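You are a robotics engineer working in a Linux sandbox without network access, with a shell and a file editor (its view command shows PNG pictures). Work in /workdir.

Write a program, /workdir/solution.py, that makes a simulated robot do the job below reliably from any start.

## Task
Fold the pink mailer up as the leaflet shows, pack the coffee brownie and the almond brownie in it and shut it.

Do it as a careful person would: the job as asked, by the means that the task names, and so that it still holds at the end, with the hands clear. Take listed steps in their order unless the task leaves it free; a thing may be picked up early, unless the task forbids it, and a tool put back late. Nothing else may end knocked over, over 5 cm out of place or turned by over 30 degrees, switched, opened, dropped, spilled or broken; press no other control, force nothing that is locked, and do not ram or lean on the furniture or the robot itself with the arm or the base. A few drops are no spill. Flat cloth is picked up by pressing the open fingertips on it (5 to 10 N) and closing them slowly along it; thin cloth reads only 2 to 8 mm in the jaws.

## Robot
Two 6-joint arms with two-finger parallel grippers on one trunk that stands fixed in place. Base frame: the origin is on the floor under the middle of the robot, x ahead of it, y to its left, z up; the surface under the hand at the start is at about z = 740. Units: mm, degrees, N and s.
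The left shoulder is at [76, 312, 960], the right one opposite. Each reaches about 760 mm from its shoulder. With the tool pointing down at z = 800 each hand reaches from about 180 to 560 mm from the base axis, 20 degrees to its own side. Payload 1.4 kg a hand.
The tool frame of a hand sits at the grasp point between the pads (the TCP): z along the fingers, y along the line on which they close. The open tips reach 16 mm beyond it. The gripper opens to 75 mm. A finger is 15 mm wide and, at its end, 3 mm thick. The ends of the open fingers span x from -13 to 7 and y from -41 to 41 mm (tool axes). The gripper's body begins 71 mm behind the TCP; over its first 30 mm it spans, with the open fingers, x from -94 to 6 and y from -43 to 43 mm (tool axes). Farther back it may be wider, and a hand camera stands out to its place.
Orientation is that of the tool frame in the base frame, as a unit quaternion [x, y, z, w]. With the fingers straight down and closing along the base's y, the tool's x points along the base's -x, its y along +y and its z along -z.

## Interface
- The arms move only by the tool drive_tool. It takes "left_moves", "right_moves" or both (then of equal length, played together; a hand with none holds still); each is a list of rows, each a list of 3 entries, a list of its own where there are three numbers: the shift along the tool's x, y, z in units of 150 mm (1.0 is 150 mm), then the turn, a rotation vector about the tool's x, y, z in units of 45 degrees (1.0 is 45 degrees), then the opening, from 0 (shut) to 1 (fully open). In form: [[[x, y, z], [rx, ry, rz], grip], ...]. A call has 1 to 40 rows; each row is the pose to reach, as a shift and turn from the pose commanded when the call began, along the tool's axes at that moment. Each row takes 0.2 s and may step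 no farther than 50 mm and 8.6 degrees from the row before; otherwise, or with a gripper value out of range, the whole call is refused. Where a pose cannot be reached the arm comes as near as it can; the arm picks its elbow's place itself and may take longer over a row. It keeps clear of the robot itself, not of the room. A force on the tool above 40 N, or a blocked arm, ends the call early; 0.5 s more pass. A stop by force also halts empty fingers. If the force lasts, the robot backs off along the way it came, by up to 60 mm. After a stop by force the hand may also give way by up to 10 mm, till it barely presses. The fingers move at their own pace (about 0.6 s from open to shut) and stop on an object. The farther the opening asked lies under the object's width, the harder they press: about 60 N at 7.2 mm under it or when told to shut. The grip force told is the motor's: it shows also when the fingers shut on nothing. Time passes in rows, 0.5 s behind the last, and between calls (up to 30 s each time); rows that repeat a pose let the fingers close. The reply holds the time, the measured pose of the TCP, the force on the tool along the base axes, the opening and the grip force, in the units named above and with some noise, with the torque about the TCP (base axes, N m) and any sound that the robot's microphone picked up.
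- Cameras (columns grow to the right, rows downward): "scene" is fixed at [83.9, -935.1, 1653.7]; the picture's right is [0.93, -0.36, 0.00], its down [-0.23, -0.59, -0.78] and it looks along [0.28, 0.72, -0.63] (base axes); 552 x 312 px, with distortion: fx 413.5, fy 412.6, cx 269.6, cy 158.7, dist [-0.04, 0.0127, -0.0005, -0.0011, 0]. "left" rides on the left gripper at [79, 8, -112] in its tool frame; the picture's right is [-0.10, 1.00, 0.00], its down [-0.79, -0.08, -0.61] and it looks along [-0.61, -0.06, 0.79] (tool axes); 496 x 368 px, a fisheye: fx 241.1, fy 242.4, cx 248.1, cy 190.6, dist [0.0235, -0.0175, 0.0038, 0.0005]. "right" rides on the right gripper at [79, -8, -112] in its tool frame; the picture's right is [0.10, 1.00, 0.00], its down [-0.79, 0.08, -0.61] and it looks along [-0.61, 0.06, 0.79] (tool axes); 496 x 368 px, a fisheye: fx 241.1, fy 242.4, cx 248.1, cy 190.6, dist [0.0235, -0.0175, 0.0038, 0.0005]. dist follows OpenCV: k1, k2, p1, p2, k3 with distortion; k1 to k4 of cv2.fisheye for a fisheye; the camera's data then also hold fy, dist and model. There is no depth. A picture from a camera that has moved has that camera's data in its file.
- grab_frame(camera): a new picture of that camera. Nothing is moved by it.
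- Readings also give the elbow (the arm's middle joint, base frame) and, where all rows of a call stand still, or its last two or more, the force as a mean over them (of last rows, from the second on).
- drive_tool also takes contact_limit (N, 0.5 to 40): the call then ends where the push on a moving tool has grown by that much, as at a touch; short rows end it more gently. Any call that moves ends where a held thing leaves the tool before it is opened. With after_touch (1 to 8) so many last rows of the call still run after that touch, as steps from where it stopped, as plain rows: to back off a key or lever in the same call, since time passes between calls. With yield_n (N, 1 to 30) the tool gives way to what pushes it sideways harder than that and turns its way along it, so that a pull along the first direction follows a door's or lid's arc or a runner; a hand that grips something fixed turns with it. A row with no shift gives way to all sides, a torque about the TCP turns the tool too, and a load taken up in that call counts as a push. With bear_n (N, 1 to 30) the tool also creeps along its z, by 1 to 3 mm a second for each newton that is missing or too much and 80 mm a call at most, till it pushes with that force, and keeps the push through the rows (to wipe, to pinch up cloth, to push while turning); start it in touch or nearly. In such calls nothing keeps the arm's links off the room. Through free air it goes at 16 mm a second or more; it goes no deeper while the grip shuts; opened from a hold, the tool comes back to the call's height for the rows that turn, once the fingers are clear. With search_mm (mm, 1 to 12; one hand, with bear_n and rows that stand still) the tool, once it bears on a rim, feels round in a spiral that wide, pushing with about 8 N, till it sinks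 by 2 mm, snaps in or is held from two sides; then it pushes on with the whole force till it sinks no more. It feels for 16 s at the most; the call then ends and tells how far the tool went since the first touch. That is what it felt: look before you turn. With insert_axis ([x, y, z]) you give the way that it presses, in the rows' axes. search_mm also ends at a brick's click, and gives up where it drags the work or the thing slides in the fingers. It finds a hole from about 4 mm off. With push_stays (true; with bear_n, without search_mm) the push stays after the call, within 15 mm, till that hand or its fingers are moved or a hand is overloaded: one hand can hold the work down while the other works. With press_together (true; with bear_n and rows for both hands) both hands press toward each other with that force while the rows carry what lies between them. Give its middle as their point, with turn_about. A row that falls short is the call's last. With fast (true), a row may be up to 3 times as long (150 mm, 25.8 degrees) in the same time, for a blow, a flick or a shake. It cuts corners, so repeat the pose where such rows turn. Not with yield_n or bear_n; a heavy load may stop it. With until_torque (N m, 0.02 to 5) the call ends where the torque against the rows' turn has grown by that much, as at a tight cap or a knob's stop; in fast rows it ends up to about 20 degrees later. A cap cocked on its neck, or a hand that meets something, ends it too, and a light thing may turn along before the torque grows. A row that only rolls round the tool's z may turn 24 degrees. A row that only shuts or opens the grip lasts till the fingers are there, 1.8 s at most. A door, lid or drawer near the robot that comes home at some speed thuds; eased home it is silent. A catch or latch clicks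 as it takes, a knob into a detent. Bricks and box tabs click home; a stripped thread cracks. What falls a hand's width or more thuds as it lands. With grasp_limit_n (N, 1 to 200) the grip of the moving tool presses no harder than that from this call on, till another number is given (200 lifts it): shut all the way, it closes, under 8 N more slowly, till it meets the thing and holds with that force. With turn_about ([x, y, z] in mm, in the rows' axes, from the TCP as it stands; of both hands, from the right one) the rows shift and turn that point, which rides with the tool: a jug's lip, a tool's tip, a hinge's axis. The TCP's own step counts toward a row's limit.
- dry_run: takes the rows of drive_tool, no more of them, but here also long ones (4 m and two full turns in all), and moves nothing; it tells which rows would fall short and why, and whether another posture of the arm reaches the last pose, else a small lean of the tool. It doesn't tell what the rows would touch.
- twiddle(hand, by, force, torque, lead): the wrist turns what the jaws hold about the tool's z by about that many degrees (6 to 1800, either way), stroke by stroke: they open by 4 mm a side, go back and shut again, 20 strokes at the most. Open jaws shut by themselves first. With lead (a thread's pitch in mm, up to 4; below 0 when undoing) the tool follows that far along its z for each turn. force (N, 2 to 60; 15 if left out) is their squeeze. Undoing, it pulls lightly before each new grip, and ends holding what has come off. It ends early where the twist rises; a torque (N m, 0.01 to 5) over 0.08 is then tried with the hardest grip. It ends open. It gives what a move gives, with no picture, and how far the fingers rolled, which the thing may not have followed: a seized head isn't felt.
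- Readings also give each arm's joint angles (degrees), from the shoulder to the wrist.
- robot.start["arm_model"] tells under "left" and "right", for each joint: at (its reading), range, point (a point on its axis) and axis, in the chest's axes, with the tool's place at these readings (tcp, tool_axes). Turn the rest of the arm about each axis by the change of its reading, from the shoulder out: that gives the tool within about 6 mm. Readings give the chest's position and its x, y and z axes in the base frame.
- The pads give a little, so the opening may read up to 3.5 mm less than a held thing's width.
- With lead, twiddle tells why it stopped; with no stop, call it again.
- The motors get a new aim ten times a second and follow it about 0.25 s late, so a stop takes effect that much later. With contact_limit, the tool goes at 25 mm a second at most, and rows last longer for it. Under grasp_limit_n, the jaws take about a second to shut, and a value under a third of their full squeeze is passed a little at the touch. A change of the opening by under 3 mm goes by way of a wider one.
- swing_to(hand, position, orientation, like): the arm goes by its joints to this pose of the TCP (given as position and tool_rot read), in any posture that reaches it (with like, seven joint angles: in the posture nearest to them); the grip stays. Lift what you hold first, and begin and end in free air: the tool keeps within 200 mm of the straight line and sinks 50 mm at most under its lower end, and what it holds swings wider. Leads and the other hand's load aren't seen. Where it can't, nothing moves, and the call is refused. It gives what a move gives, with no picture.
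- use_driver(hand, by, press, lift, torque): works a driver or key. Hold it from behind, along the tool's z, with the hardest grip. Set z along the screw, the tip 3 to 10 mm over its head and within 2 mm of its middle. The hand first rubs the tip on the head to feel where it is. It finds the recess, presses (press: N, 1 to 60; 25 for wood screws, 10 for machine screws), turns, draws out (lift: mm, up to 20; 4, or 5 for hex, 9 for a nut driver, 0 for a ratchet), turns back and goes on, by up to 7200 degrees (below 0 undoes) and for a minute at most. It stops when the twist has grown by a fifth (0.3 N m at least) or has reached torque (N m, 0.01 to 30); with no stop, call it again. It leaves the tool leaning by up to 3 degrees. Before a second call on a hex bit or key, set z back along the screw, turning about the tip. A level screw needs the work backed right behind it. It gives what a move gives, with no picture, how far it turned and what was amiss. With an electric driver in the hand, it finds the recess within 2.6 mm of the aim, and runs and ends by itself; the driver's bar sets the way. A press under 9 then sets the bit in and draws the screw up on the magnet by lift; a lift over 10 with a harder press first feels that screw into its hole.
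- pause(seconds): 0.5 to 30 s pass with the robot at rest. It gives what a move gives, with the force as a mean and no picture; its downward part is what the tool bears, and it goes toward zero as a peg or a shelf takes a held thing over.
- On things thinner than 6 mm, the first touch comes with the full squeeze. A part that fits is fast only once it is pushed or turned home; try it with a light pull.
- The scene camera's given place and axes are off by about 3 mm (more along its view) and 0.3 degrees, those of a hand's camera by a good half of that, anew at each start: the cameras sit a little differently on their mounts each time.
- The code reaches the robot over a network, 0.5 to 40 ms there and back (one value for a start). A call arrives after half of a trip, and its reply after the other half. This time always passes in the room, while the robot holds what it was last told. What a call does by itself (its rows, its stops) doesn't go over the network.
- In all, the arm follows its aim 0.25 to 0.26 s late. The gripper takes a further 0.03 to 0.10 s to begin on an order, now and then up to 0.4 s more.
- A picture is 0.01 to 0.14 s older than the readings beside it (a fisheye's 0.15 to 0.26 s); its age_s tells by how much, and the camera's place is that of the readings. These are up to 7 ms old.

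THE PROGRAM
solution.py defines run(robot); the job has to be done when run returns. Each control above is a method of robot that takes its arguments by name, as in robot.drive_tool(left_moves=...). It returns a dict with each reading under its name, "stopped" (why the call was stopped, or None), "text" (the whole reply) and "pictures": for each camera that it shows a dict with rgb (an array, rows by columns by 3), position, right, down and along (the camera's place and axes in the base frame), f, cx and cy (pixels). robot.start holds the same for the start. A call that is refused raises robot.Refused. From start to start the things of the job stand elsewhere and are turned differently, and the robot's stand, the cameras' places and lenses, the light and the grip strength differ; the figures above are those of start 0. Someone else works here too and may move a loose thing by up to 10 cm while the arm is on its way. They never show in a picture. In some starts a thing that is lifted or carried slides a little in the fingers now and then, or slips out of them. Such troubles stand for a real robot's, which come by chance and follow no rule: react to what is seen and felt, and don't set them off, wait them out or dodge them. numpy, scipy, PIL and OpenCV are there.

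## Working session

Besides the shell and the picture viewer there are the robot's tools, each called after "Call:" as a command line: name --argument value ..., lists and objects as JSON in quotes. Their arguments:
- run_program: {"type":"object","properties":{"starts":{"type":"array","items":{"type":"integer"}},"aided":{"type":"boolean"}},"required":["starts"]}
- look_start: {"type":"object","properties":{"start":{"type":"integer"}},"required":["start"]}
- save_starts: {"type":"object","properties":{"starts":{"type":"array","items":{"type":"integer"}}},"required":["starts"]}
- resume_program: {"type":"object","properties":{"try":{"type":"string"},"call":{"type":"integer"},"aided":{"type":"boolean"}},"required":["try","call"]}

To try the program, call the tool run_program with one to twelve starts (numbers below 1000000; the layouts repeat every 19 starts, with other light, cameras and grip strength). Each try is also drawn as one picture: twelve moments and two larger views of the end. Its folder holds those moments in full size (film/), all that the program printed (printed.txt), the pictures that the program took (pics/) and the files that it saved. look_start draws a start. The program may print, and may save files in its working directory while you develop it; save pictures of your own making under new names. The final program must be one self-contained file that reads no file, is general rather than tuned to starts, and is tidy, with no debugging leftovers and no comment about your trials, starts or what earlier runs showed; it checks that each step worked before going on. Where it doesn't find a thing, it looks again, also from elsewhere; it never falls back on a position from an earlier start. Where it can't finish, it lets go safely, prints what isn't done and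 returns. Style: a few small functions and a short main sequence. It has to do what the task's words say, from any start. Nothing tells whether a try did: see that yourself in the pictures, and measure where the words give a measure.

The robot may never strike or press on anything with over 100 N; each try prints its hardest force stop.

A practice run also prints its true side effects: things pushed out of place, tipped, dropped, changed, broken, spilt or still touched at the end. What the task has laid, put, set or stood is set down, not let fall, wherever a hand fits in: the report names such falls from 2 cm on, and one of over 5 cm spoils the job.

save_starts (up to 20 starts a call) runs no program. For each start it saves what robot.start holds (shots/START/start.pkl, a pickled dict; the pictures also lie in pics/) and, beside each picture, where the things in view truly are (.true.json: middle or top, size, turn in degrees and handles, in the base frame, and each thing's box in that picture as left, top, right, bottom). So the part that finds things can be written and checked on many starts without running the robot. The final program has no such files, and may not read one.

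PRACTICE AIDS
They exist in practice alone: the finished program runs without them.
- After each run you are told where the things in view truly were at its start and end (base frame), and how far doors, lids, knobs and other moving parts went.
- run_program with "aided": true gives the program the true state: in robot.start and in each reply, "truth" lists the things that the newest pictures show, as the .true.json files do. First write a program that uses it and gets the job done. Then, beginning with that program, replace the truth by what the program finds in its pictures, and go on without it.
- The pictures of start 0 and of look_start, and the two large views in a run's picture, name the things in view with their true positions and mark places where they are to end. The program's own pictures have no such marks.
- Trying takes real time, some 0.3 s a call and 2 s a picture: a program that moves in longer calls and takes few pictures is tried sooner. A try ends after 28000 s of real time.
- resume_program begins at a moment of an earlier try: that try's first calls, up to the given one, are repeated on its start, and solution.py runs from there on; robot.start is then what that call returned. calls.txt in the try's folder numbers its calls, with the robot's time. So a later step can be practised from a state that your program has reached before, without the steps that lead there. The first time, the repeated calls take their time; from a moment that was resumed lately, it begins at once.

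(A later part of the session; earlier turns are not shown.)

View /workdir/v/m.png

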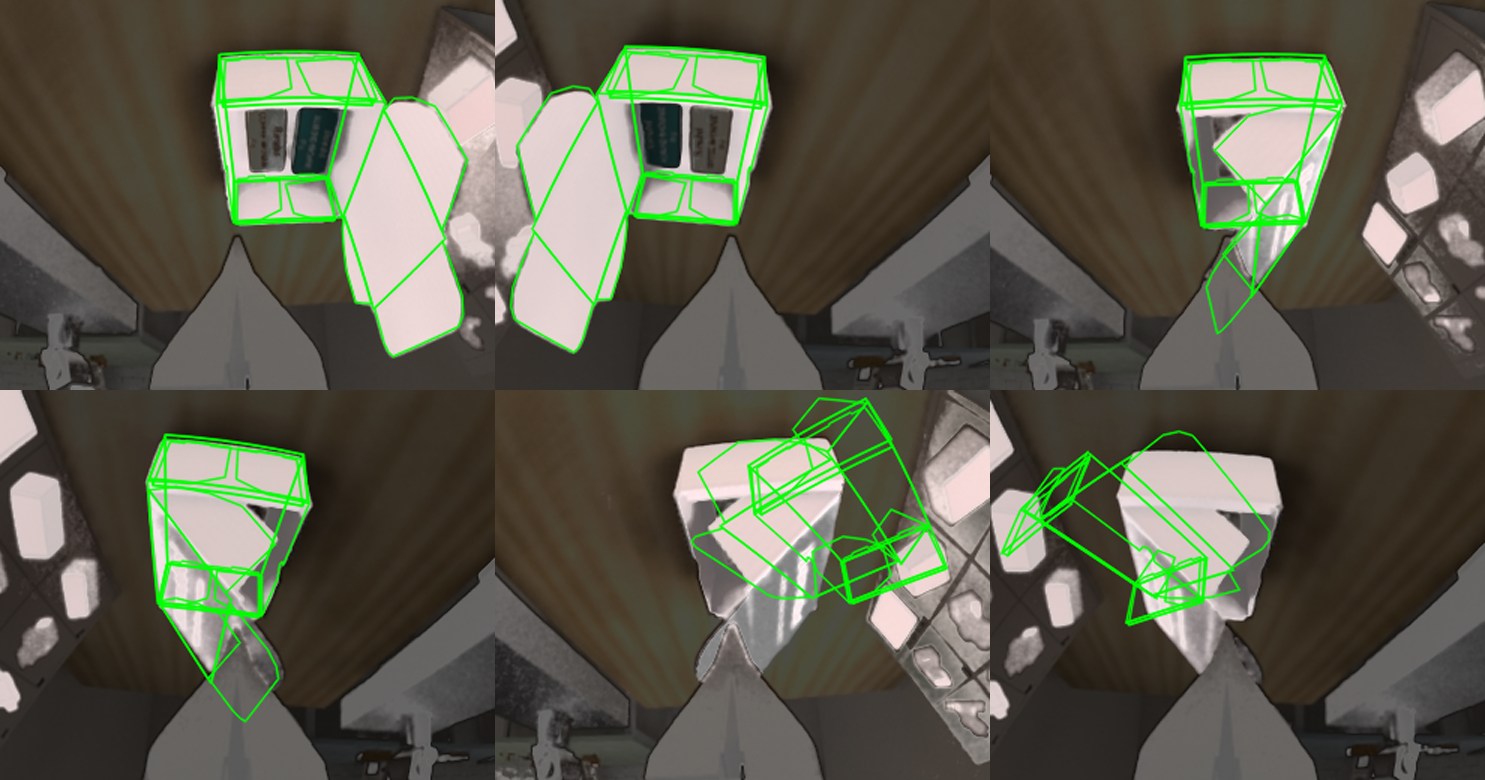

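```bash
cd /workdir/dev; wc -l p*.py; cat p2_arm.py
```

```text
  100 p1_math.py
  322 p2_arm.py
   48 p3_cam.py
   81 p4_model.py
  184 p5_see.py
   74 p6_moves.py
  177 p6z_look.py
  280 p7_fold.py
  136 p8_pack.py
  147 p9_lid.py
  161 p9z_main.py
   13 pics.py
 1723 total
# ---------------------------------------------------------------- arms

SHOULDER, UPPER, FORE, CRANK, WRIST = 20.0, 264.0, 252.25, 13.772, 73.8
WRIST_IN_TOOL = np.array([-44.0, 0.0, -166.55])
TIP = np.array([0.0, 0.0, 16.0])
LOW = np.array([-148, -88, 2, -88, 2, -118]) + 3.0
HIGH = np.array([173, 118, 175, 88, 178, 118]) - 3.0
FRICTION = np.array([0.25, 0.95, 0.75, 0.55, 0.55, 0.55])
STIFFNESS = np.array([80, 80, 80, 10, 10, 10]) * 1000 * np.pi / 180
ERROR_SPREAD = np.r_[[2.5] * 6, 15, 15, 5, 0.7, 0.7, 0.7, 1.2, 1.2, 1.2, 0.2, 0.2, 0.2, 0.3, 0.3, 0.3, [0.15] * 6]
FLIP = np.diag([-1.0, 1.0, -1.0])
ROBOT = pose([0, 0, 741.5], turn(Z * -90))


def loads(q):
    """The shares of their greatest weight that the three pitch joints bear."""
    hand = 1.7 * sin(q[1] + q[2] + q[3])
    fore = hand + 5.2 * sin(q[1] + q[2] - CRANK)
    return np.array([(fore + 8.5 * sin(q[1])) / 12, fore / 6, hand / 1.7])


class Arm:
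    """One arm: its kinematics, the errors of its readings and what it was last told."""

    def __init__(self, start, name):
        self.name, self.side = name, 1 if name == "right" else -1
        chest = pose(start["chest position"], Rotation.from_matrix(np.array(start["chest axes"]).T).as_matrix())
        self.base = chest @ pose([60, -300 * self.side, 0])
        self.mirror = np.diag([1.0, self.side, 1.0, 1.0])
        self.error = np.zeros(len(ERROR_SPREAD))
        self.sights = []
        self.lead, self.drag, self.push, self.grip = np.zeros(6), np.zeros((2, 6)), np.zeros(3), 1.0
        self.command, self.point = None, TIP
        self.read(start)
        self.q, self.mount = self.angles, inv(self.reading) @ Camera(start["pictures"][name]).pose

    def read(self, reply):
        self.reading = pose(reply[self.name + "_position"], Rotation.from_quat(reply[self.name + "_tool_rot"]).as_matrix())
        self.angles = self.inverse(self.reading)
        self.gap = reply[self.name + "_finger_gap"]
        self.force = np.array(reply[self.name + "_contact_force"])

    def rest(self):
        self.command, self.q, self.lead, self.push = self.reading, self.angles, np.zeros(6), np.zeros(3)

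    def forward(self, q):
        pitch, fore = q[1] + q[2] + q[3] - 180, q[1] + q[2] - CRANK
        out = SHOULDER + UPPER * sin(q[1]) + FORE * sin(fore) - WRIST * sin(pitch)
        up = UPPER * cos(q[1]) + FORE * cos(fore) - WRIST * cos(pitch)
        R = turn(Z * q[0]) @ turn(Y * pitch) @ turn(X * (90 - q[4])) @ turn(Z * -q[5]) @ FLIP
        T = pose(np.array([out * cos(q[0]), out * sin(q[0]), up]) - R @ WRIST_IN_TOOL, R)
        return self.base @ self.mirror @ T @ self.mirror

    def inverse(self, T):
        """The joint angles for a pose as it is read; they may lie beyond the limits."""
        T = self.mirror @ inv(self.base) @ T @ self.mirror
        wrist = apply(T, WRIST_IN_TOOL)
        swing = heading(wrist)
        M = turn(Z * -swing) @ T[:3, :3] @ FLIP
        pitch, lean = np.degrees([np.arctan2(M[0, 2], M[2, 2]), np.arcsin(np.clip(-M[1, 2], -1, 1))])
        out = np.hypot(*wrist[:2]) - SHOULDER + WRIST * sin(pitch)
        up = wrist[2] + WRIST * cos(pitch)
        bend = np.degrees(np.arccos(np.clip((out ** 2 + up ** 2 - UPPER ** 2 - FORE ** 2) / (2 * UPPER * FORE), -1, 1)))
        raised = heading([up, out]) - heading([UPPER + FORE * cos(bend), FORE * sin(bend)])
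        elbow = bend + CRANK
        return np.array([swing, raised, elbow, pitch + 180 - raised - elbow, 90 - lean, -heading([M[1, 1], M[1, 0]])])

    def slack(self, q, lead, error):
        return error[:6] + np.r_[0, error[18:21] * loads(q), 0, 0] + error[21:27] * lead

    def truly(self, q, lead=None, error=None):
        """Where the tool really is when the joints read q."""
        error = self.error if error is None else error
        slack = self.slack(q, self.lead if lead is None else lead, error)
        return self.base @ nudge(error[6:12]) @ inv(self.base) @ self.forward(q + slack)

    def joints_for(self, T):
        """The readings at which the tool really is at this pose."""
        q = self.inverse(self.base @ inv(nudge(self.error[6:12])) @ inv(self.base) @ T)
        return q - self.slack(q, self.lead, self.error)

    def room(self, T):
        """By how many degrees the joints stay within their limits at this pose."""
        q = self.joints_for(T)
        return min((q - LOW).min(), (HIGH - q).min(), q[2] - CRANK - 8)

    @property
    def aim(self):
        return self.truly(self.q)

    @property
    def place(self):
        return self.truly(self.angles)

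    @property
    def lag(self):
        return apply(self.aim, self.point) - apply(self.place, self.point)

    def felt(self):
        """The force with which the tool pushes, by how far it has stayed behind its aim."""
        J = slopes(lambda q: apply(self.forward(q), self.point), self.q)[1]
        return self.push + np.linalg.solve(J @ np.diag(180 / np.pi / STIFFNESS) @ J.T, self.lag)

    def camera_pose(self, q, lead, error):
        return self.truly(q, lead, error) @ self.mount @ nudge(error[12:18])

    def calibrate(self, seen, spread):
        """Fits the errors of the readings to the camera poses that were seen, if this new one agrees with the others."""
        def misfit(x):
            rows = [weight @ apart(np.eye(4), inv(T) @ self.camera_pose(q, lead, x)) for q, lead, T, weight in sights]
            return np.concatenate(rows + [x / ERROR_SPREAD])

        sights, error = self.sights + [(self.angles, self.lead, seen, np.linalg.cholesky(np.linalg.inv(spread)).T)], self.error
        for _ in range(3):
            value, J = slopes(misfit, error)
            error = error - np.linalg.lstsq(J, value, rcond=None)[0]
        note(self.name[0], round((misfit(error) ** 2).sum()))
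        if (misfit(error) ** 2).sum() < 30 + 20 * len(sights):
            self.sights, self.error = sights, error

    def row(self, q, grip, push, point):
        """The next commanded pose: it leads the joints by their friction and by the force that is asked."""
        self.lead = np.clip(self.lead + (q - self.q) / 0.15, -1, 1)
        self.q, self.grip, self.push, self.point = q, grip, push, point
        told = q + self.lead * FRICTION * np.r_[1, 0.6 + 0.7 * loads(q)[0], 1, 1, 1, 1]
        told = told + (self.drag[0] * (1 - self.lead) + self.drag[1] * (1 + self.lead)) / 2
        if push.any():
            told = told + slopes(lambda a: apply(self.forward(a), point), q)[1].T @ push * 180 / np.pi / STIFFNESS
        return self.forward(np.clip(told, LOW - 2, HIGH + 2))

    def learn(self, moved):
        """Takes what is left of a free move as friction, and leads each joint towards its aim again."""
        short = self.q - self.angles
        for j in np.flatnonzero((moved * self.lead > 0.1) | (short * self.lead > 0.1)):
            if abs(self.lead[j]) > 0.9:
                way = int(self.lead[j] > 0)
                self.drag[way, j] = np.clip(self.drag[way, j] + 0.8 * short[j], -1, 1)
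        self.lead = np.where(abs(short) > 0.2, np.sign(short), self.lead)


def spot(p, lean=(0, 0), camera=-90):
    """A fingertip's pose: its place, how far the hand leans towards x and y, and the heading of the camera's side."""
    along = -np.r_[np.tan(np.radians(lean)), 1]
    return pose(p, facing(along, [cos(camera), sin(camera), 0]))


class Path:
    """The rows of one arm, from where it was last sent.

    They are given as poses of a point of the tool in a frame whose x points to the arm's own side.
    """

    def __init__(self, arm, frame=ROBOT, tip=TIP):
        self.arm, self.rows, self.q, self.grip = arm, [], arm.q, arm.grip
        self.frame, self.tool = frame @ np.diag([arm.side, 1, 1, 1]), pose(-np.asarray(tip, float)) @ arm.mirror
        self.T, self.push = self.local(arm.aim), arm.push @ self.frame[:3, :3]

    def local(self, T):
        return inv(self.frame) @ T @ inv(self.tool)

    def joints(self, T):
        return self.arm.joints_for(self.frame @ T @ self.tool)

    def room(self, T):
        return self.arm.room(self.frame @ T @ self.tool)

    def add(self, q):
        self.q = np.clip(q, LOW, HIGH)
        self.rows.append((self.q, self.grip, self.frame[:3, :3] @ self.push, inv(self.tool)[:3, 3]))

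    def to(self, goal=None, pace=30.0, push=None, rows=1):
        """A straight move, at so many mm a row, while the force at the point changes to the one given."""
        start, first = self.T, self.push
        goal = start if goal is None else goal
        push = first if push is None else np.asarray(push, float)
        d = apart(start, goal)
        n = int(np.ceil(max(rows, np.linalg.norm(d[:3]) / pace, np.linalg.norm(d[3:]) / min(6, pace / 2.5),
                            np.linalg.norm(push - first) / 3) - 1e-6))
        for i in range(1, n + 1):
            self.push = first + (push - first) * i / n
            self.add(self.joints(between(start, goal, i / n)))
        self.T = goal
        return self

    def by(self, shift, **how):
        return self.to(pose(shift) @ self.T, **how)

    def swing(self, goal):
        """A move by the joints, which never sinks under its lower end."""
        first, last = self.q, np.clip(self.joints(goal), LOW, HIGH)
        trail = [self.arm.truly(first + (last - first) * s) for s in np.linspace(0, 1, 9)]
        steps = np.array([apart(a, b) for a, b in zip(trail, trail[1:])]).reshape(8, 2, 3)
        n = int(8 * (np.linalg.norm(steps, axis=2) / [34, 6]).max()) + 1
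        for i in range(1, n + 1):
            T = self.local(self.arm.truly(first + (last - first) * i / n))
            T[2, 3] = max(T[2, 3], min(self.T[2, 3], goal[2, 3]))
            self.add(self.joints(T))
        self.T = goal
        return self

    def jaws(self, gap, rows=0):
        self.grip = float(np.clip(gap / 75, 0, 1))
        return self.wait(rows)

    def wait(self, rows):
        for _ in range(rows):
            self.add(self.q)
        return self


class Hands:
    """Both arms, the calls that move them, and what is known of the things on the table."""

    def __init__(self, robot):
        self.robot, self.heard = robot, ""
        self.both = self.left, self.right = Arm(robot.start, "left"), Arm(robot.start, "right")
        self.box, self.angles, self.locked = None, dict.fromkeys(PANELS, 0), set()
        self.brownies, self.far, self.station = {}, None, None

    def path(self, arm, tip=TIP):
        return Path(arm, self.box, tip)

    def other(self, arm):
        return self.left if arm is self.right else self.right

    def nearest(self, p):
        return self.right if p[1] < 0 else self.left

    def heed(self, reply):
        self.reply = reply
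        self.heard += " ".join(re.findall("heard: (.*)", reply["text"]))
        for arm in self.both:
            arm.read(reply)

    def anchor(self, arm):
        """Sends an arm to where it is, so that its commanded pose is known again."""
        arm.command = arm.reading
        self.heed(self.robot.swing_to(hand=arm.name, position=arm.command[:3, 3].tolist(),
                                      orientation=Rotation.from_matrix(arm.command[:3, :3]).as_quat().tolist()))

    def send(self, rows, **options):
        """Drives through the first of these poses in one call; gives the ones that are left."""
        arms, steps = list(rows[0]), []
        for arm in arms:
            if arm.command is None:
                self.anchor(arm)
        last = {arm: arm.command for arm in arms}
        for row in rows:
            n = int((np.linalg.norm([apart(last[arm], row[arm][0]).reshape(2, 3) for arm in arms], axis=2) / [47, 7]).max()) + 1
            steps += [{arm: (between(last[arm], row[arm][0], k / n), row[arm][1]) for arm in arms} for k in range(1, n + 1)]
            last = {arm: row[arm][0] for arm in arms}
        moves, count = {arm.name + "_moves": [] for arm in arms}, 0
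        while count < min(40, len(steps)) and all(not m or np.linalg.norm(m[-1][1]) < 2.3 for m in moves.values()):
            for arm, (T, grip) in steps[count].items():
                D = inv(arm.command) @ T
                moves[arm.name + "_moves"].append([(D[:3, 3] / 150).tolist(), (turn_of(D[:3, :3]) / 45).tolist(), grip])
            count += 1
        self.heed(self.robot.drive_tool(**moves, **options))
        stopped = self.reply["stopped"] or ""
        unheld = re.search(r"row (\d+).*left the tool", stopped)
        if unheld:
            idle = {arm: (arm.command, arm.grip) for arm in self.both if arm.command is not None}
            for arm in self.both:
                arm.command = arm.reading
            return [{**idle, **row} for row in steps[min(int(unheld[1]), len(steps) - 1):]]
        if stopped:
            for arm in self.both:
                arm.rest()
            raise Bumped(stopped)
        short = re.findall(r"out of reach.*?row (\d+).*?short by ([\d.]+) mm", self.reply["text"])
        for arm in arms:
            arm.command = None if "out of reach" in self.reply["text"] else steps[count - 1][arm][0]
        if any(float(distance) > 40 for _, distance in short):
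            for arm in arms:
                arm.q = arm.angles
            raise Bumped("a pose is out of reach")
        return steps[min([count] + [int(row) for row, _ in short]):]

    def play(self, *paths, **options):
        """Runs the paths side by side."""
        count = max(len(path.rows) for path in paths)
        for path in paths:
            path.wait(count - len(path.rows))
        rows = [{path.arm: (path.arm.row(*path.rows[i]), path.rows[i][1]) for path in paths} for i in range(count)]
        while rows:
            rows = self.send(rows, **options)

    def place(self, *paths, within=1.5):
        """Runs free moves and corrects their ends by the readings."""
        for _ in range(4):
            before = [path.arm.angles for path in paths]
            self.play(*[path.wait(2) for path in paths])
            off = [path.arm for path in paths if np.linalg.norm(apart(path.arm.place, path.arm.aim)[:3]) > within]
            for path, angles in zip(paths, before):
                lead = path.arm.lead
                path.arm.learn(path.arm.angles - angles)
                if path.arm not in off:
                    path.arm.lead = lead
            if not off:
                break
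            paths = [Path(arm) for arm in off]

    def settle(self):
        """Waits till both hands stand still, as pictures are older than the readings."""
        for _ in range(5):
            before = [arm.reading for arm in self.both]
            self.heed(self.robot.pause(seconds=0.5))
            if max(np.linalg.norm(apart(T, arm.reading) * [1, 1, 1, 4, 4, 4]) for T, arm in zip(before, self.both)) < 2:
                break

    def look(self, arm=None):
        """A picture from an arm's camera, with the pose at which it really is; else from the scene camera."""
        name = arm.name if arm else "scene"
        if arm:
            self.settle()
        camera = Camera(self.robot.grab_frame(camera=name)["pictures"][name])
        if arm:
            arm.angles = arm.inverse(camera.pose @ inv(arm.mount))
            camera.pose = arm.camera_pose(arm.angles, arm.lead, arm.error)
        return camera
```

```bash
cd /workdir/dev; cat p9_lid.py p9z_main.py
```

```text
# ---------------------------------------------------------------- the lid

LOWERED, PROPPED, SQUEEZED = 130, 133, 152


def slant_of(hands):
    """How far the lid has come over from lying flat on the table; 180 is shut."""
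    return hands.angles["back"] + hands.angles["lid"]


def on_lid(hands, panel, slant, bend=0):
    """The pose of a wing or the tuck when the lid stands at this slant."""
    back = np.interp(slant, (85, 120), (85, 90))
    return folded(panel, {"back": back, "lid": slant - back, panel: bend})


def at_wing(hands, bend, slant, out=0):
    """The pose of the jaws astride a wing, or so far drawn back from it."""
    along = [-cos(48), -sin(48), 0]
    return on_lid(hands, ("wing", 1), slant, bend) @ pose([WING + 22, 190, 0], facing(along, -Y)) @ pose(-Z * out)


def fold_wings(hands):
    """Each hand takes a wing and turns it in; together they lower the lid till the wings are between the walls."""
    first, bent = min(slant_of(hands), 122), {arm: np.clip(hands.angles["wing", arm.side], 22, 88) for arm in hands.both}
    hands.place(*[hands.path(arm, PAD).jaws(66).swing(at_wing(hands, bend, first + 4, 90)).to(at_wing(hands, bend, first + 2, 55), pace=15)
                  for arm, bend in bent.items()], within=2.5)
    hands.play(*[hands.path(arm, PAD).to(at_wing(hands, bend, first), pace=10).jaws(6, 3).jaws(0, 3) for arm, bend in bent.items()],
               grasp_limit_n=25)
    report(hands, f'gripped {hands.left.gap} {hands.right.gap}', 'scene')
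    if min(arm.gap for arm in hands.both) < 0.6:
        raise Bumped("a wing is not between the jaws")
    paths = [hands.path(arm, PAD) for arm in hands.both]
    for bend, slant in ((40, 78), (60, 82), (78, 88), (88, 98), (93, 108), (94, 119), (93, LOWERED)):
        for path in paths:
            path.to(at_wing(hands, max(bend, bent[path.arm]), slant), push=-Z * 0.7, pace=10)
    hands.play(*[path.wait(2) for path in paths])
    hands.angles["lid"] = LOWERED - hands.angles["back"]
    report(hands, 'lowered', 'scene')


def leave_wing(hands, arm):
    hands.play(hands.path(arm, PAD).jaws(30, 3).to(at_wing(hands, 88, LOWERED), push=[0, 0, 0]).to(at_wing(hands, 84, LOWERED - 4, 75), pace=14)
               .to(leaning([220, -75, 130], 50, -35)))
    report(hands, 'left the wing', 'scene')


def prop_lid(hands, arm):
    """Lays the closed fingers across the rim, where they stop the wing's edge and so the lid."""
    prop = leaning([86, -40, 62], 43, 0, 180)
    hands.place(hands.path(arm, TOE).jaws(0).swing(pose([70, -10, 30]) @ prop).to(pose([28, 0, 10]) @ prop, pace=14), within=2)
    hands.play(hands.path(arm, TOE).to(pose(Z * 6) @ prop, pace=6).to(prop, push=-Z * 12, pace=2).wait(1))
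    report(hands, 'propped', 'scene')


def pinch_tuck(hands, path, bend, slant, push):
    """Brings the near fingertip to the outside of the tuck and the far one, once it reaches, as far down the lid."""
    reach, tilt = table(bend, (0, 46, 14), (60, 46, 8), (90, 46, 3), (130, 44, 3))
    reach -= np.interp(bend - hands.angles["tuck"], (5, 60), (7, 0))
    gap = min(75, 2 * reach * cos(bend / 2) + 3)
    near = apply(on_lid(hands, "tuck", slant, bend), [10, LID + reach, -2])
    return path.jaws(gap).to(jaws_at(near, max(tilt, slant + min(bend / 2, 65) - 180)) @ pose(-Y * gap / 2), push=push, pace=7)


def jaws_at(p, tilt):
    """A pose with the jaws closing across the lid's front edge, tilted towards the robot."""
    return pose(p, turn(X * tilt) @ leaning(p, 12)[:3, :3])


def reach_tuck(hands, arm):
    """Sets the near fingertip of the open jaws on the tuck, which keeps the lid from rising."""
    bend = hands.angles["tuck"]
    start = pinch_tuck(hands, hands.path(arm), bend - 16, slant_of(hands) - 2, None).T
    hands.place(hands.path(arm).jaws(75).swing(pose([130, -10, 10]) @ start).to(pose([40, 0, 15]) @ start).to(start, pace=12), within=2.5)
    path = pinch_tuck(hands, hands.path(arm), bend + 5, slant_of(hands), -Z * 0.6)
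    hands.play(pinch_tuck(hands, path, bend + 5, LOWERED, None).wait(1))
    report(hands, 'on tuck', 'scene')


def fold_tuck(hands, arm):
    """The near finger bends the tuck, then the jaws squeeze it against the lid and bear down, so that the wings stay in."""
    other = hands.other(arm)
    prop_lid(hands, other)
    more = np.zeros(3)
    for bend in [bend for bend in (12, 22, 36, 52, 68, 84, 100) if bend > hands.angles["tuck"]]:
        axes = on_lid(hands, "tuck", PROPPED, bend)[:3, :3]
        force = np.array([0, 0.3 + bend / 110, min(3.9, 0.8 + bend / 7)]) + more
        path = pinch_tuck(hands, hands.path(arm), bend, PROPPED, axes @ force)
        hands.play(path.wait(1))
        more += 0.5 * (arm.felt() @ path.frame[:3, :3] @ axes - force) * [0, 1, 1]
    report(hands, f'bend 100 {more}', 'scene')
    path = hands.path(arm)
    for bend, ahead in ((112, 1.5), (124, 0.8), (136, 0.3), (144, 0), (SQUEEZED, 0)):
        pinch_tuck(hands, path, bend, PROPPED, [0, ahead, -3.2]).wait(1)
    hands.play(path.wait(1))
    report(hands, 'tuck folded', 'scene')
    hands.play(hands.path(other, TOE).to(push=[0, 0, 0]).by([35, 0, 3], pace=9).by([50, 0, 30]))
    report(hands, 'unpropped', 'scene')


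def steer_tuck(hands, arm):
    """Lowers the lid till the squeezed tuck reaches behind the front wall, bearing harder while the hand stays above its aim."""
    path = hands.path(arm)
    for slant in (142, 150, 157):
        pinch_tuck(hands, path, SQUEEZED, slant, -Z * 3.2)
    for force in (3.2, 4.7, 6.2, 7.7):
        hands.play(pinch_tuck(hands, path, SQUEEZED, 164, -Z * force).wait(2))
        report(hands, f'steered {force}', 'scene')
        if arm.lag[2] > -5:
            return
        path = hands.path(arm)
    if arm.lag[2] < -16:
        raise Bumped("the lid does not go down")


def tuck_in(hands, arm):
    """Lets the tuck spring against the front wall, and presses the lid down with the far finger."""
    path = hands.path(arm)
    for slant, gap, tilt in ((165, 38, 28), (166, 54, 6), (171, 72, -1), (177, 72, -6), (183, 72, -8)):
        far = apply(on_lid(hands, "tuck", slant), [10, LID - 43, -2])
        path.jaws(gap).to(jaws_at(far, tilt) @ pose(Y * gap / 2), push=-Z * 4.2, pace=7)
    hands.play(path.to(push=-Z * 7).wait(2))
    report(hands, 'pressed', 'scene')
    hands.play(lift_off(hands, arm, 60))
    report(hands, 'lid free', 'scene')


def raise_lid(hands, arm):
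    """Gets a fingertip under a tuck that has stayed outside, and lifts the lid by it."""
    def at(v, z):
        return leaning([60, v, min(z, 166 - 0.33 * hands.angles["tuck"])], 62, -20, -90)

    hands.place(hands.path(arm).jaws(0).swing(pose([110, 0, 80]) @ at(-84, 24)).to(pose([70, -6, 6]) @ at(-84, 24), pace=15), within=3)
    path = hands.path(arm).to(at(-84, 24), pace=10)
    for v, z in ((-82, 60), (-70, 90), (-52, 118), (-34, 140), (-20, 154)):
        path.to(at(v, z), pace=8)
    hands.play(path.wait(2))
    report(hands, 'lid raised', 'scene')
    hands.play(hands.path(arm).to(at(-34, 134), pace=8).by([100, -10, 0], pace=15))


def press_lid(hands, arm):
    hands.place(hands.path(arm).jaws(0).swing(leaning([60, -15, 200], 12)).to(leaning([10, -15, 150], 12)), within=3)
    hands.play(hands.path(arm).to(leaning([10, -35, 66], 12), push=-Z * 7, pace=6).wait(3))
    hands.play(lift_off(hands, arm, 100))


# ---------------------------------------------------------------- the job

WORK = 435
SIDE_WALL = ("outer", "rim", "inner")


def bend(hands, step, arm, expected, least):
    """Repeats a step till it has run smoothly and the panels that it bends are seen to stand at about this angle at least."""
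    for attempt in range(6):
        bring(hands)
        smooth = True
        try:
            step(hands, arm)
        except Bumped:
            smooth = attempt > 1
            withdraw(hands, arm)
        locate(hands, expected)
        if smooth and min(hands.angles[name] for name, angle in expected.items() if angle > least) > least * (1 - 0.07 * attempt):
            return
    raise NotDone(f"step {step.__name__} did not bend the card far enough")


def clear_table(hands):
    for name in hands.brownies:
        clear_away(hands, name)
    locate(hands)


def back_station(hands, room):
    """The back wall is worked where that much room is left before the leaflet; turned a little where it is far off."""
    x = min(hands.far - room, 400)
    return x, -90 - np.clip((x - 385) / 4, 0, 10)


def begin_back(hands):
    hands.station = back_station(hands, 312) if hands.far > 630 else (hands.far - 290, -55)
    bring(hands)
    if min(len(arm.sights) for arm in hands.both) < 7:
        calibrate(hands)
        locate(hands)
    bend(hands, loosen_back, hands.right, {"back": 20}, 11)
    hands.station = back_station(hands, 312)
    bend(hands, start_back, hands.right, {"back": 45, "lid": -5}, 30)


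def raise_back(hands):
    if hands.box[0, 3] < 375:
        hands.station = back_station(hands, 228)
    bend(hands, finish_back, hands.right, {"back": 73}, 56)
    hands.station = WORK, -90


def raise_front(hands):
    for arm in hands.both:
        bend(hands, loosen_side, arm, {("inner", arm.side): 16}, 10)
    bend(hands, loosen_front, hands.right, {"front": 16}, 9)
    bend(hands, push_front, hands.right, {"front": 74}, 58)


def turn_ears(hands):
    for arm in hands.both:
        bend(hands, fold_ears, arm, {("front ear", arm.side): 85, ("back ear", arm.side): 85}, 60)


def close_side(hands, arm):
    """Rolls a side up and presses it home, while the other hand holds the far ears or the far side."""
    other, second = hands.other(arm), bool(hands.locked)
    if second:
        take_side(hands, other, 13)
        glance(hands, arm)
    else:
        square_walls(hands, arm)
    hands.angles.update(front=88, back=88)
    lean_lid(hands, arm)
    if hands.angles["outer", arm.side] < 20:
        fold_ear(hands, arm, "back")
    if not roll_side(hands, arm):
        lean_lid(hands, arm)
        if not roll_side(hands, arm):
            raise Bumped("the side caught on its way up")
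    lock_side(hands, arm, None if second else other)
    let_go(hands, arm, *[other] * second)


def raise_side(hands, arm):
    names = [(name, arm.side) for name in SIDE_WALL]
    for _ in range(4):
        hands.heard, walls = "", {name: hands.angles[name] for name in ENDS}
        carry_back(hands) if hands.locked else bring(hands)
        try:
            close_side(hands, arm)
        except Bumped:
            withdraw(hands, arm)
        if "click" in hands.heard:
            names += [("front ear", arm.side), ("back ear", arm.side)]
            hands.angles.update(dict.fromkeys(names, 90))
            hands.locked.update(names, ["front"])
            return locate(hands)
        locate(hands, {**walls, **{name: max(hands.angles[name], 1) for name in names}})
    raise NotDone(f"the {arm.name} side wall did not click home")


def raise_sides(hands):
    raise_side(hands, hands.right)
    hands.station = WORK + 5, -91
    raise_side(hands, hands.left)
    hands.station = WORK + 23, -91


def pack_both(hands):
    carry_back(hands)
    pack(hands, "almond", 31, -14)
    pack(hands, "coffee", -19, 3)


def close_lid(hands, arm):
    """Does what is left to do of wings, tuck and lid."""
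    if slant_of(hands) > 158 and hands.angles["tuck"] > 75:
        return press_lid(hands, arm)
    if slant_of(hands) > 124:
        raise_lid(hands, arm)
        locate(hands, {"lid": 36, "tuck": 50})
    if slant_of(hands) < 108 or min(hands.angles["wing", side] for side in (1, -1)) < 70:
        fold_wings(hands)
        leave_wing(hands, arm)
        reach_tuck(hands, arm)
        leave_wing(hands, hands.other(arm))
    else:
        reach_tuck(hands, arm)
    fold_tuck(hands, arm)
    steer_tuck(hands, arm)
    tuck_in(hands, arm)


def shut_lid(hands):
    locate(hands)
    carry_back(hands)
    for _ in range(4):
        try:
            close_lid(hands, hands.right)
        except Bumped:
            withdraw(hands)
        hands.angles["back"] = 87
        locate(hands, {"lid": 90, "tuck": 88, ("wing", 1): 89, ("wing", -1): 89})
        if slant_of(hands) > 170 and hands.angles["tuck"] > 70:
            return
    raise NotDone("the lid is not shut with its tuck inside")


STEPS = (calibrate, clear_table, begin_back, raise_back, raise_front, turn_ears, raise_sides, pack_both, shut_lid)


def run(robot):
    hands = Hands(robot)
    try:
        for step in STEPS:
            step(hands)
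    except Exception as trouble:
        print(f"Not done, from {step.__name__} on: {trouble}")
        with suppress(robot.Refused):
            withdraw(hands)
```

```bash
cd /workdir/dev; cat p6_moves.py p6z_look.py
```

```text
# ---------------------------------------------------------------- moves

PAD, CORNER, TOE, SLOPE, CHISEL, HEEL = np.array([(-2.0, 0, 16), (4, 0, 16), (-8, 0, 16), (-41, 0, -26), (4, 20, 16), (6, 0, -71)])
ENDS = {"front": -1, "back": 1}


def leaning(p, lean, towards=0, roll=0):
    """A fingertip's pose: the hand leans towards a heading, and so does its camera unless the hand is rolled."""
    return pose(p, turn(Z * towards) @ turn(Y * lean) @ turn(Z * roll) @ np.diag([1.0, -1, -1]))


def hold(hands, arm, p, lean, towards, gap=45, force=17, level=1.5):
    """Presses the card down under both fingertips; the push stays."""
    down = leaning((*p, level), lean, towards)
    above = pose(-down[:3, 2] * 40 + Z * 70) @ down
    hands.place(hands.path(arm, CORNER).jaws(gap).swing(above).to(pose(Z * 25) @ down).to(pose(Z * 8) @ down, pace=9))
    hands.play(hands.path(arm, CORNER).to(down, pace=1.5).to(push=-Z * force).wait(1))


def onward(hands, arm):
    """A path for the same point of the tool as the last one."""
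    return hands.path(arm, arm.point * [1, arm.side, 1])


def lift_off(hands, arm, up=90):
    return onward(hands, arm).to(push=[0, 0, 0]).by(Z * up)


def withdraw(hands, first=None):
    """Lets go, and draws the hands that are low back along their fingers and up. One may go first, and opens wide if it grips."""
    for arm in sorted(hands.both, key=lambda arm: arm is not first):
        path = Path(arm).jaws(arm.gap + (60 if arm is first and arm.gap > 5 else 14), 3).to(push=[0, 0, 0])
        if arm.place[2, 3] < TABLE + 215:
            with suppress(Bumped):
                hands.play(path.by(-path.T[:3, 2] * 60, pace=15).by(Z * 50))


class Span:
    """A pinch that lifts a flat flap: one fingertip stands in its crease, the other takes its edge, and the hand rolls."""

    def __init__(self, hands, arm, crease, inward, camera, width, lean=0):
        self.hands, self.arm, self.inward, self.width = hands, arm, inward, width
        self.start = spot((*crease, 0), lean * np.array([cos(camera), sin(camera)]), camera)
        self.x = 4 if lean else -2

    def path(self, gap):
        return self.hands.path(self.arm, [self.x, np.sign(self.start[:3, 1] @ self.inward) * gap / 2, 16])

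    def at(self, roll, inside, up):
        return pose(self.start[:3, 3] + self.inward * inside + Z * up, turn(np.cross(Z, self.inward) * roll) @ self.start[:3, :3])

    def lift(self, top, shove=0):
        """With a shove the hand bears inward, the more so if the outer fingertip clings to the table."""
        hands, width, inside = self.hands, self.width, (72 - self.width) / 2 - 1.5
        hands.place(self.path(72).jaws(72).swing(self.at(-2, inside, 76)).to(self.at(-2, inside, 6)))
        hands.play(self.path(72).to(self.at(-2, inside, 1), pace=1.2).to(push=-Z * 9).wait(1))
        path = self.path(72)
        hands.play(path.to(push=self.inward * shove - Z * 9).jaws(width + 1, 3), grasp_limit_n=20)
        report(hands, 'closed')
        shove += np.clip(0.8 * (2 + self.arm.lag @ path.frame[:3, :3] @ self.inward), 0, shove)
        hands.play(self.path(72).to(push=self.inward * shove - Z * 18).jaws(width - 6, 4), grasp_limit_n=20)
        report(hands, 'squeezed')
        hands.play(self.path(width).to(self.at(top, -1.5, 1), push=-Z * 11 / sin(top), pace=6).wait(1))
        report(hands, f'roll {top}', self.arm.name)

    def drop(self, roll, gap=72):
        hands = self.hands
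        hands.play(self.path(self.width).to(self.at(roll, -1.5, 1), pace=6).wait(1))
        hands.play(self.path(gap).jaws(gap, 3))
        path = self.path(gap).to(push=[0, 0, 0])
        hands.play(path.by(-path.T[:3, 2] * 45, pace=12).by(Z * 40))
        report(hands, 'opened', self.arm.name)


# ---------------------------------------------------------------- looking and sliding

SURVEY = leaning([150, -15, 215], 33)
SHUT_JAWS = np.array([(4, 0, 21), (4, 42, -60), (4, -42, -60)])
GRIPPER = np.array([(x, y * half, z) for x, half, z in ((0, 12, 20), (10, 48, -70), (-98, 48, -55), (0, 45, -230), (-98, 45, -230)) for y in (-1, 1)])
VIEWS = [SURVEY, spot([60, 0, 150]), spot([150, 20, 110], (27, 0), -25), leaning([190, 30, 110], 50, 0, -90),
         spot([40, -50, 110], (0, -31)), spot([-30, 60, 100], (17, -11), -105), spot([90, 100, 110], (6, -6), 10),
         leaning([150, 0, 130], 35, 0, 170), spot([120, -30, 100], (-11, 6), -63)]


def over_mailer(hands, low=(340, -50), high=(435, 50)):
    """A frame at the mailer, square to the robot and within easy reach."""
    return pose([*np.clip(hands.box[:2, 3], low, high), 0]) @ ROBOT


def park(hands, *arms):
    hands.play(*[Path(arm).swing(leaning([340, 360, 220], 15)).jaws(0, 2) for arm in arms])


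def stand_aside(hands, *arms):
    hands.play(*[Path(arm).swing(spot([510, -10, 240], camera=160)).jaws(0, 2) for arm in arms])


def see_table(hands):
    """Finds the flat blank, the leaflet and the brownies."""
    stand_aside(hands, *hands.both)
    for arm in (None, None, *hands.both):
        if arm:
            park(hands, arm)
        camera = hands.look(arm)
        box = find_blank(camera)
        if box is not None:
            hands.box = fit_mailer([camera], box, hands.angles)[0]
            hands.far = find_leaflet(camera, hands.box)
            hands.brownies = {name: find_brownie(camera, name, [450, 0], 620, hands.far) for name in ("almond", "coffee")}
            return
    raise NotDone("the mailer was not found")


def calibrate(hands):
    """Learns the errors of both arms' readings from how their cameras see the flat blank."""
    see_table(hands)
    for _ in range(3):
        box = hands.box
        for arm in hands.both:
            arm.sights, arm.error = [], arm.error * 0
            frame = over_mailer(hands, (340, -30 - 40 * arm.side), (400, 30 - 40 * arm.side))
            for view in [view for view in VIEWS if Path(arm, frame).room(view) > 2]:
                hands.play(Path(arm, frame).swing(view).wait(1))
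                camera = hands.look(arm)
                fit = fit_blank(camera, inv(camera.pose) @ box)
                if fit:
                    arm.calibrate(box @ inv(fit[0]), fit[1])
            hands.play(Path(arm, frame).swing(SURVEY))
            stand_aside(hands, arm)
        see_table(hands)
        moved = apart(box, hands.box)
        if np.linalg.norm(moved * [1, 1, 0, 0, 0, 3]) < 5 and min(len(arm.sights) for arm in hands.both) >= 3:
            return
    raise NotDone("the hands' cameras did not get a steady view of the blank")


def survey(hands, arms):
    """Pictures of the mailer from these arms, with the hands blanked out."""
    with suppress(Bumped):
        hands.play(*[Path(arm, over_mailer(hands)).swing(SURVEY).jaws(0, 3) for arm in arms])
    cameras = [hands.look(arm) for arm in arms]
    for arm, camera in zip(arms, cameras):
        for points in [apply(arm.place, SHUT_JAWS)] + [apply(other.place, GRIPPER) for other in hands.both if other not in arms]:
            cv2.fillConvexPoly(camera.card, cv2.convexHull(np.int32(camera.project(points))), 0)
    return cameras


def locate(hands, expected=None):
    """Looks at the mailer from both sides and measures its pose and its angles, above all those that should have changed."""
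    angles, unsure = {**hands.angles, **(expected or {})}, [name for name, angle in (expected or {}).items() if angle > 0]
    for least in (0.93, 0.9, 0.85):
        frame, cameras = over_mailer(hands), survey(hands, hands.both)
        found = [fit_mailer(cameras, hands.box, angles, unsure, hands.locked)]
        if found[0][2] < least:
            bent = [name for name in LARGE if angles[name] > 10]
            found += [fit_mailer(cameras, hands.box @ pose([u, v, 0], turn(Z * yaw)), angles, bent, hands.locked)
                      for u, v in ((0, 0), (70, 0), (-35, 60), (-35, -60)) for yaw in (-40, 0, 40)]
        hands.box, hands.angles, fit, _ = max(found, key=lambda result: result[3])
        if fit > least and np.linalg.norm(apart(frame, over_mailer(hands))[:2]) < 60:
            return
        angles, unsure = hands.angles, [name for name in LARGE if fit < least]
    raise NotDone("the mailer was lost from sight")


def glance(hands, arm):
    """Measures the mailer's pose anew with one hand's camera, and by the side wall that is in the other hand's jaws."""
    box, _, fit, _ = fit_mailer(survey(hands, [arm]), hands.box, hands.angles, locked=hands.locked)
    box = box if fit > 0.9 else hands.box
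    held = apply(inv(box) @ hands.other(arm).place, TIP)
    hands.box = box @ pose(X * (held[0] + 95.3 * arm.side))


def reaching(arm, p):
    """A fingertip on a point of the base frame: the hand leans outward, away from the trunk, and far off towards its shoulder."""
    home = (arm.base[:2, 3] - p[:2])[::-1] * [-arm.side, 1]
    far = np.interp(np.linalg.norm(home), (420, 710), (0, 1))
    lean = unit(home) * 52 * far + [18 * (1 - far), np.clip((300 - p[0]) / 4, 0, 20)]
    return spot(apply(inv(ROBOT), p) * [arm.side, 1, 1], lean, 0)


def slide(hands, trails, force):
    """Presses a fingertip on the first point of each arm's trail and draws what is under it along, pulling harder while it lags."""
    def ends(step):
        return [step(Path(arm), reaching(arm, trail[0])) for arm, trail in trails.items()]

    hands.place(*ends(lambda path, T: path.jaws(0).swing(pose([20, 0, 90]) @ T).to(pose(Z * 25) @ T).to(pose(Z * 8) @ T, pace=9)), within=3)
    hands.play(*ends(lambda path, T: path.to(T, pace=1.5).to(push=-Z * force).wait(1)))
    count, more = len(next(iter(trails.values()))), dict.fromkeys(trails, 0)
    for first in range(1, count + 12, 4):
        paths = [Path(arm) for arm in trails]
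        for path in paths:
            for i in np.unique(np.minimum(range(first, first + 4), count - 1)):
                before, T = (reaching(path.arm, p) for p in trails[path.arm][i - 1:i + 1])
                step = (T - before)[:3, 3]
                path.to(T, push=more[path.arm] + force * (0.5 * step / (np.linalg.norm(step) + 0.2) - Z))
        hands.play(*[path.wait(1) for path in paths])
        for path in paths:
            more[path.arm] += 0.6 * (path.arm.felt() - path.arm.push) @ path.frame[:3, :3] * [1, 1, 0]
        report(hands, f'slid {first}/{count}')
        if first + 4 >= count and all(arm.lag @ unit(trail[-1] - trail[0] + 0.01) < 3 for arm, trail in trails.items()):
            break
    paths = [Path(arm) for arm in trails]
    hands.play(*[path.to(path.local(path.arm.place), push=-Z * force).to(push=[0, 0, 0]).by([20, 0, 90]) for path in paths])


def far_end(hands, box):
    """The least x of the leaning leaflet's foot that leaves room for the mailer at this pose."""
    return (np.vstack(shape(box, hands.angles)) - Z * TABLE).dot([1, 0, -0.5]).max()


def off_station(hands):
    """The shift in x and y and the turn that lead to the mailer's station."""
    return apart(hands.box, lying(hands.station[0], 0, hands.station[1]))[[0, 1, 5]]


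def at_station(hands, slack):
    return (abs(off_station(hands)) < slack * np.array([10, 20, 4.5])).all()


def stroke(hands, gain):
    """The mailer's poses along one stroke towards its station, which aims beyond by this gain and keeps clear of the leaflet."""
    box, miss = hands.box, off_station(hands)
    x, y = miss[:2] + np.clip((gain - 1) * miss[:2], (-15, -25), (15, 25))
    x, yaw = max(miss[0], -20) if abs(miss[2]) > 62 else x, np.clip(gain * miss[2], -62, 62)
    goal = lying(box[0, 3] + x, box[1, 3] + y, heading(box[:, 0]) + yaw)
    poses = [between(box, goal, share) for share in np.linspace(0, 1, int((np.hypot(x, y) + 2 * abs(yaw)) / 9) + 3)]
    limit = max(hands.far - 8, far_end(hands, box))
    return [pose(-X * max(0, far_end(hands, T) - limit)) @ T for T in poses]


def bring(hands):
    """Slides and turns the mailer to its station straight ahead; the fingertips slip, and each stroke allows for the slip of the last."""
    gain = 1.35
    for slack in [1.4] + [1] * 8 + [1.2, 1.2, 1.4, 1.4, 1.6, 1.8, 2]:
        if at_station(hands, slack):
            return
        box, poses = hands.box, stroke(hands, gain)
        asked = apart(box, poses[-1])
        across = box[:3, :3].T @ turn(-asked[3:] / 2) @ Y * (128 if hands.angles["back"] > 30 else 112)
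        try:
            slide(hands, {arm: [apply(T, Z * CARD - across * arm.side) for T in poses] for arm in hands.both}, 8.5)
            hands.box = between(box, poses[-1], 0.9 / gain)
        except Bumped:
            withdraw(hands)
        locate(hands)
        weighted = asked * [1, 1, 0, 0, 0, 4]
        gain = np.clip(0.9 * (weighted @ asked) / max(weighted @ apart(box, hands.box), 1), 1, 2.2)
        report(hands, f'stroke {asked[[0, 1, 5]]} did {apart(box, hands.box)[[0, 1, 5]]} gain {gain:.2f}')
    raise NotDone("the mailer could not be slid into place")
```

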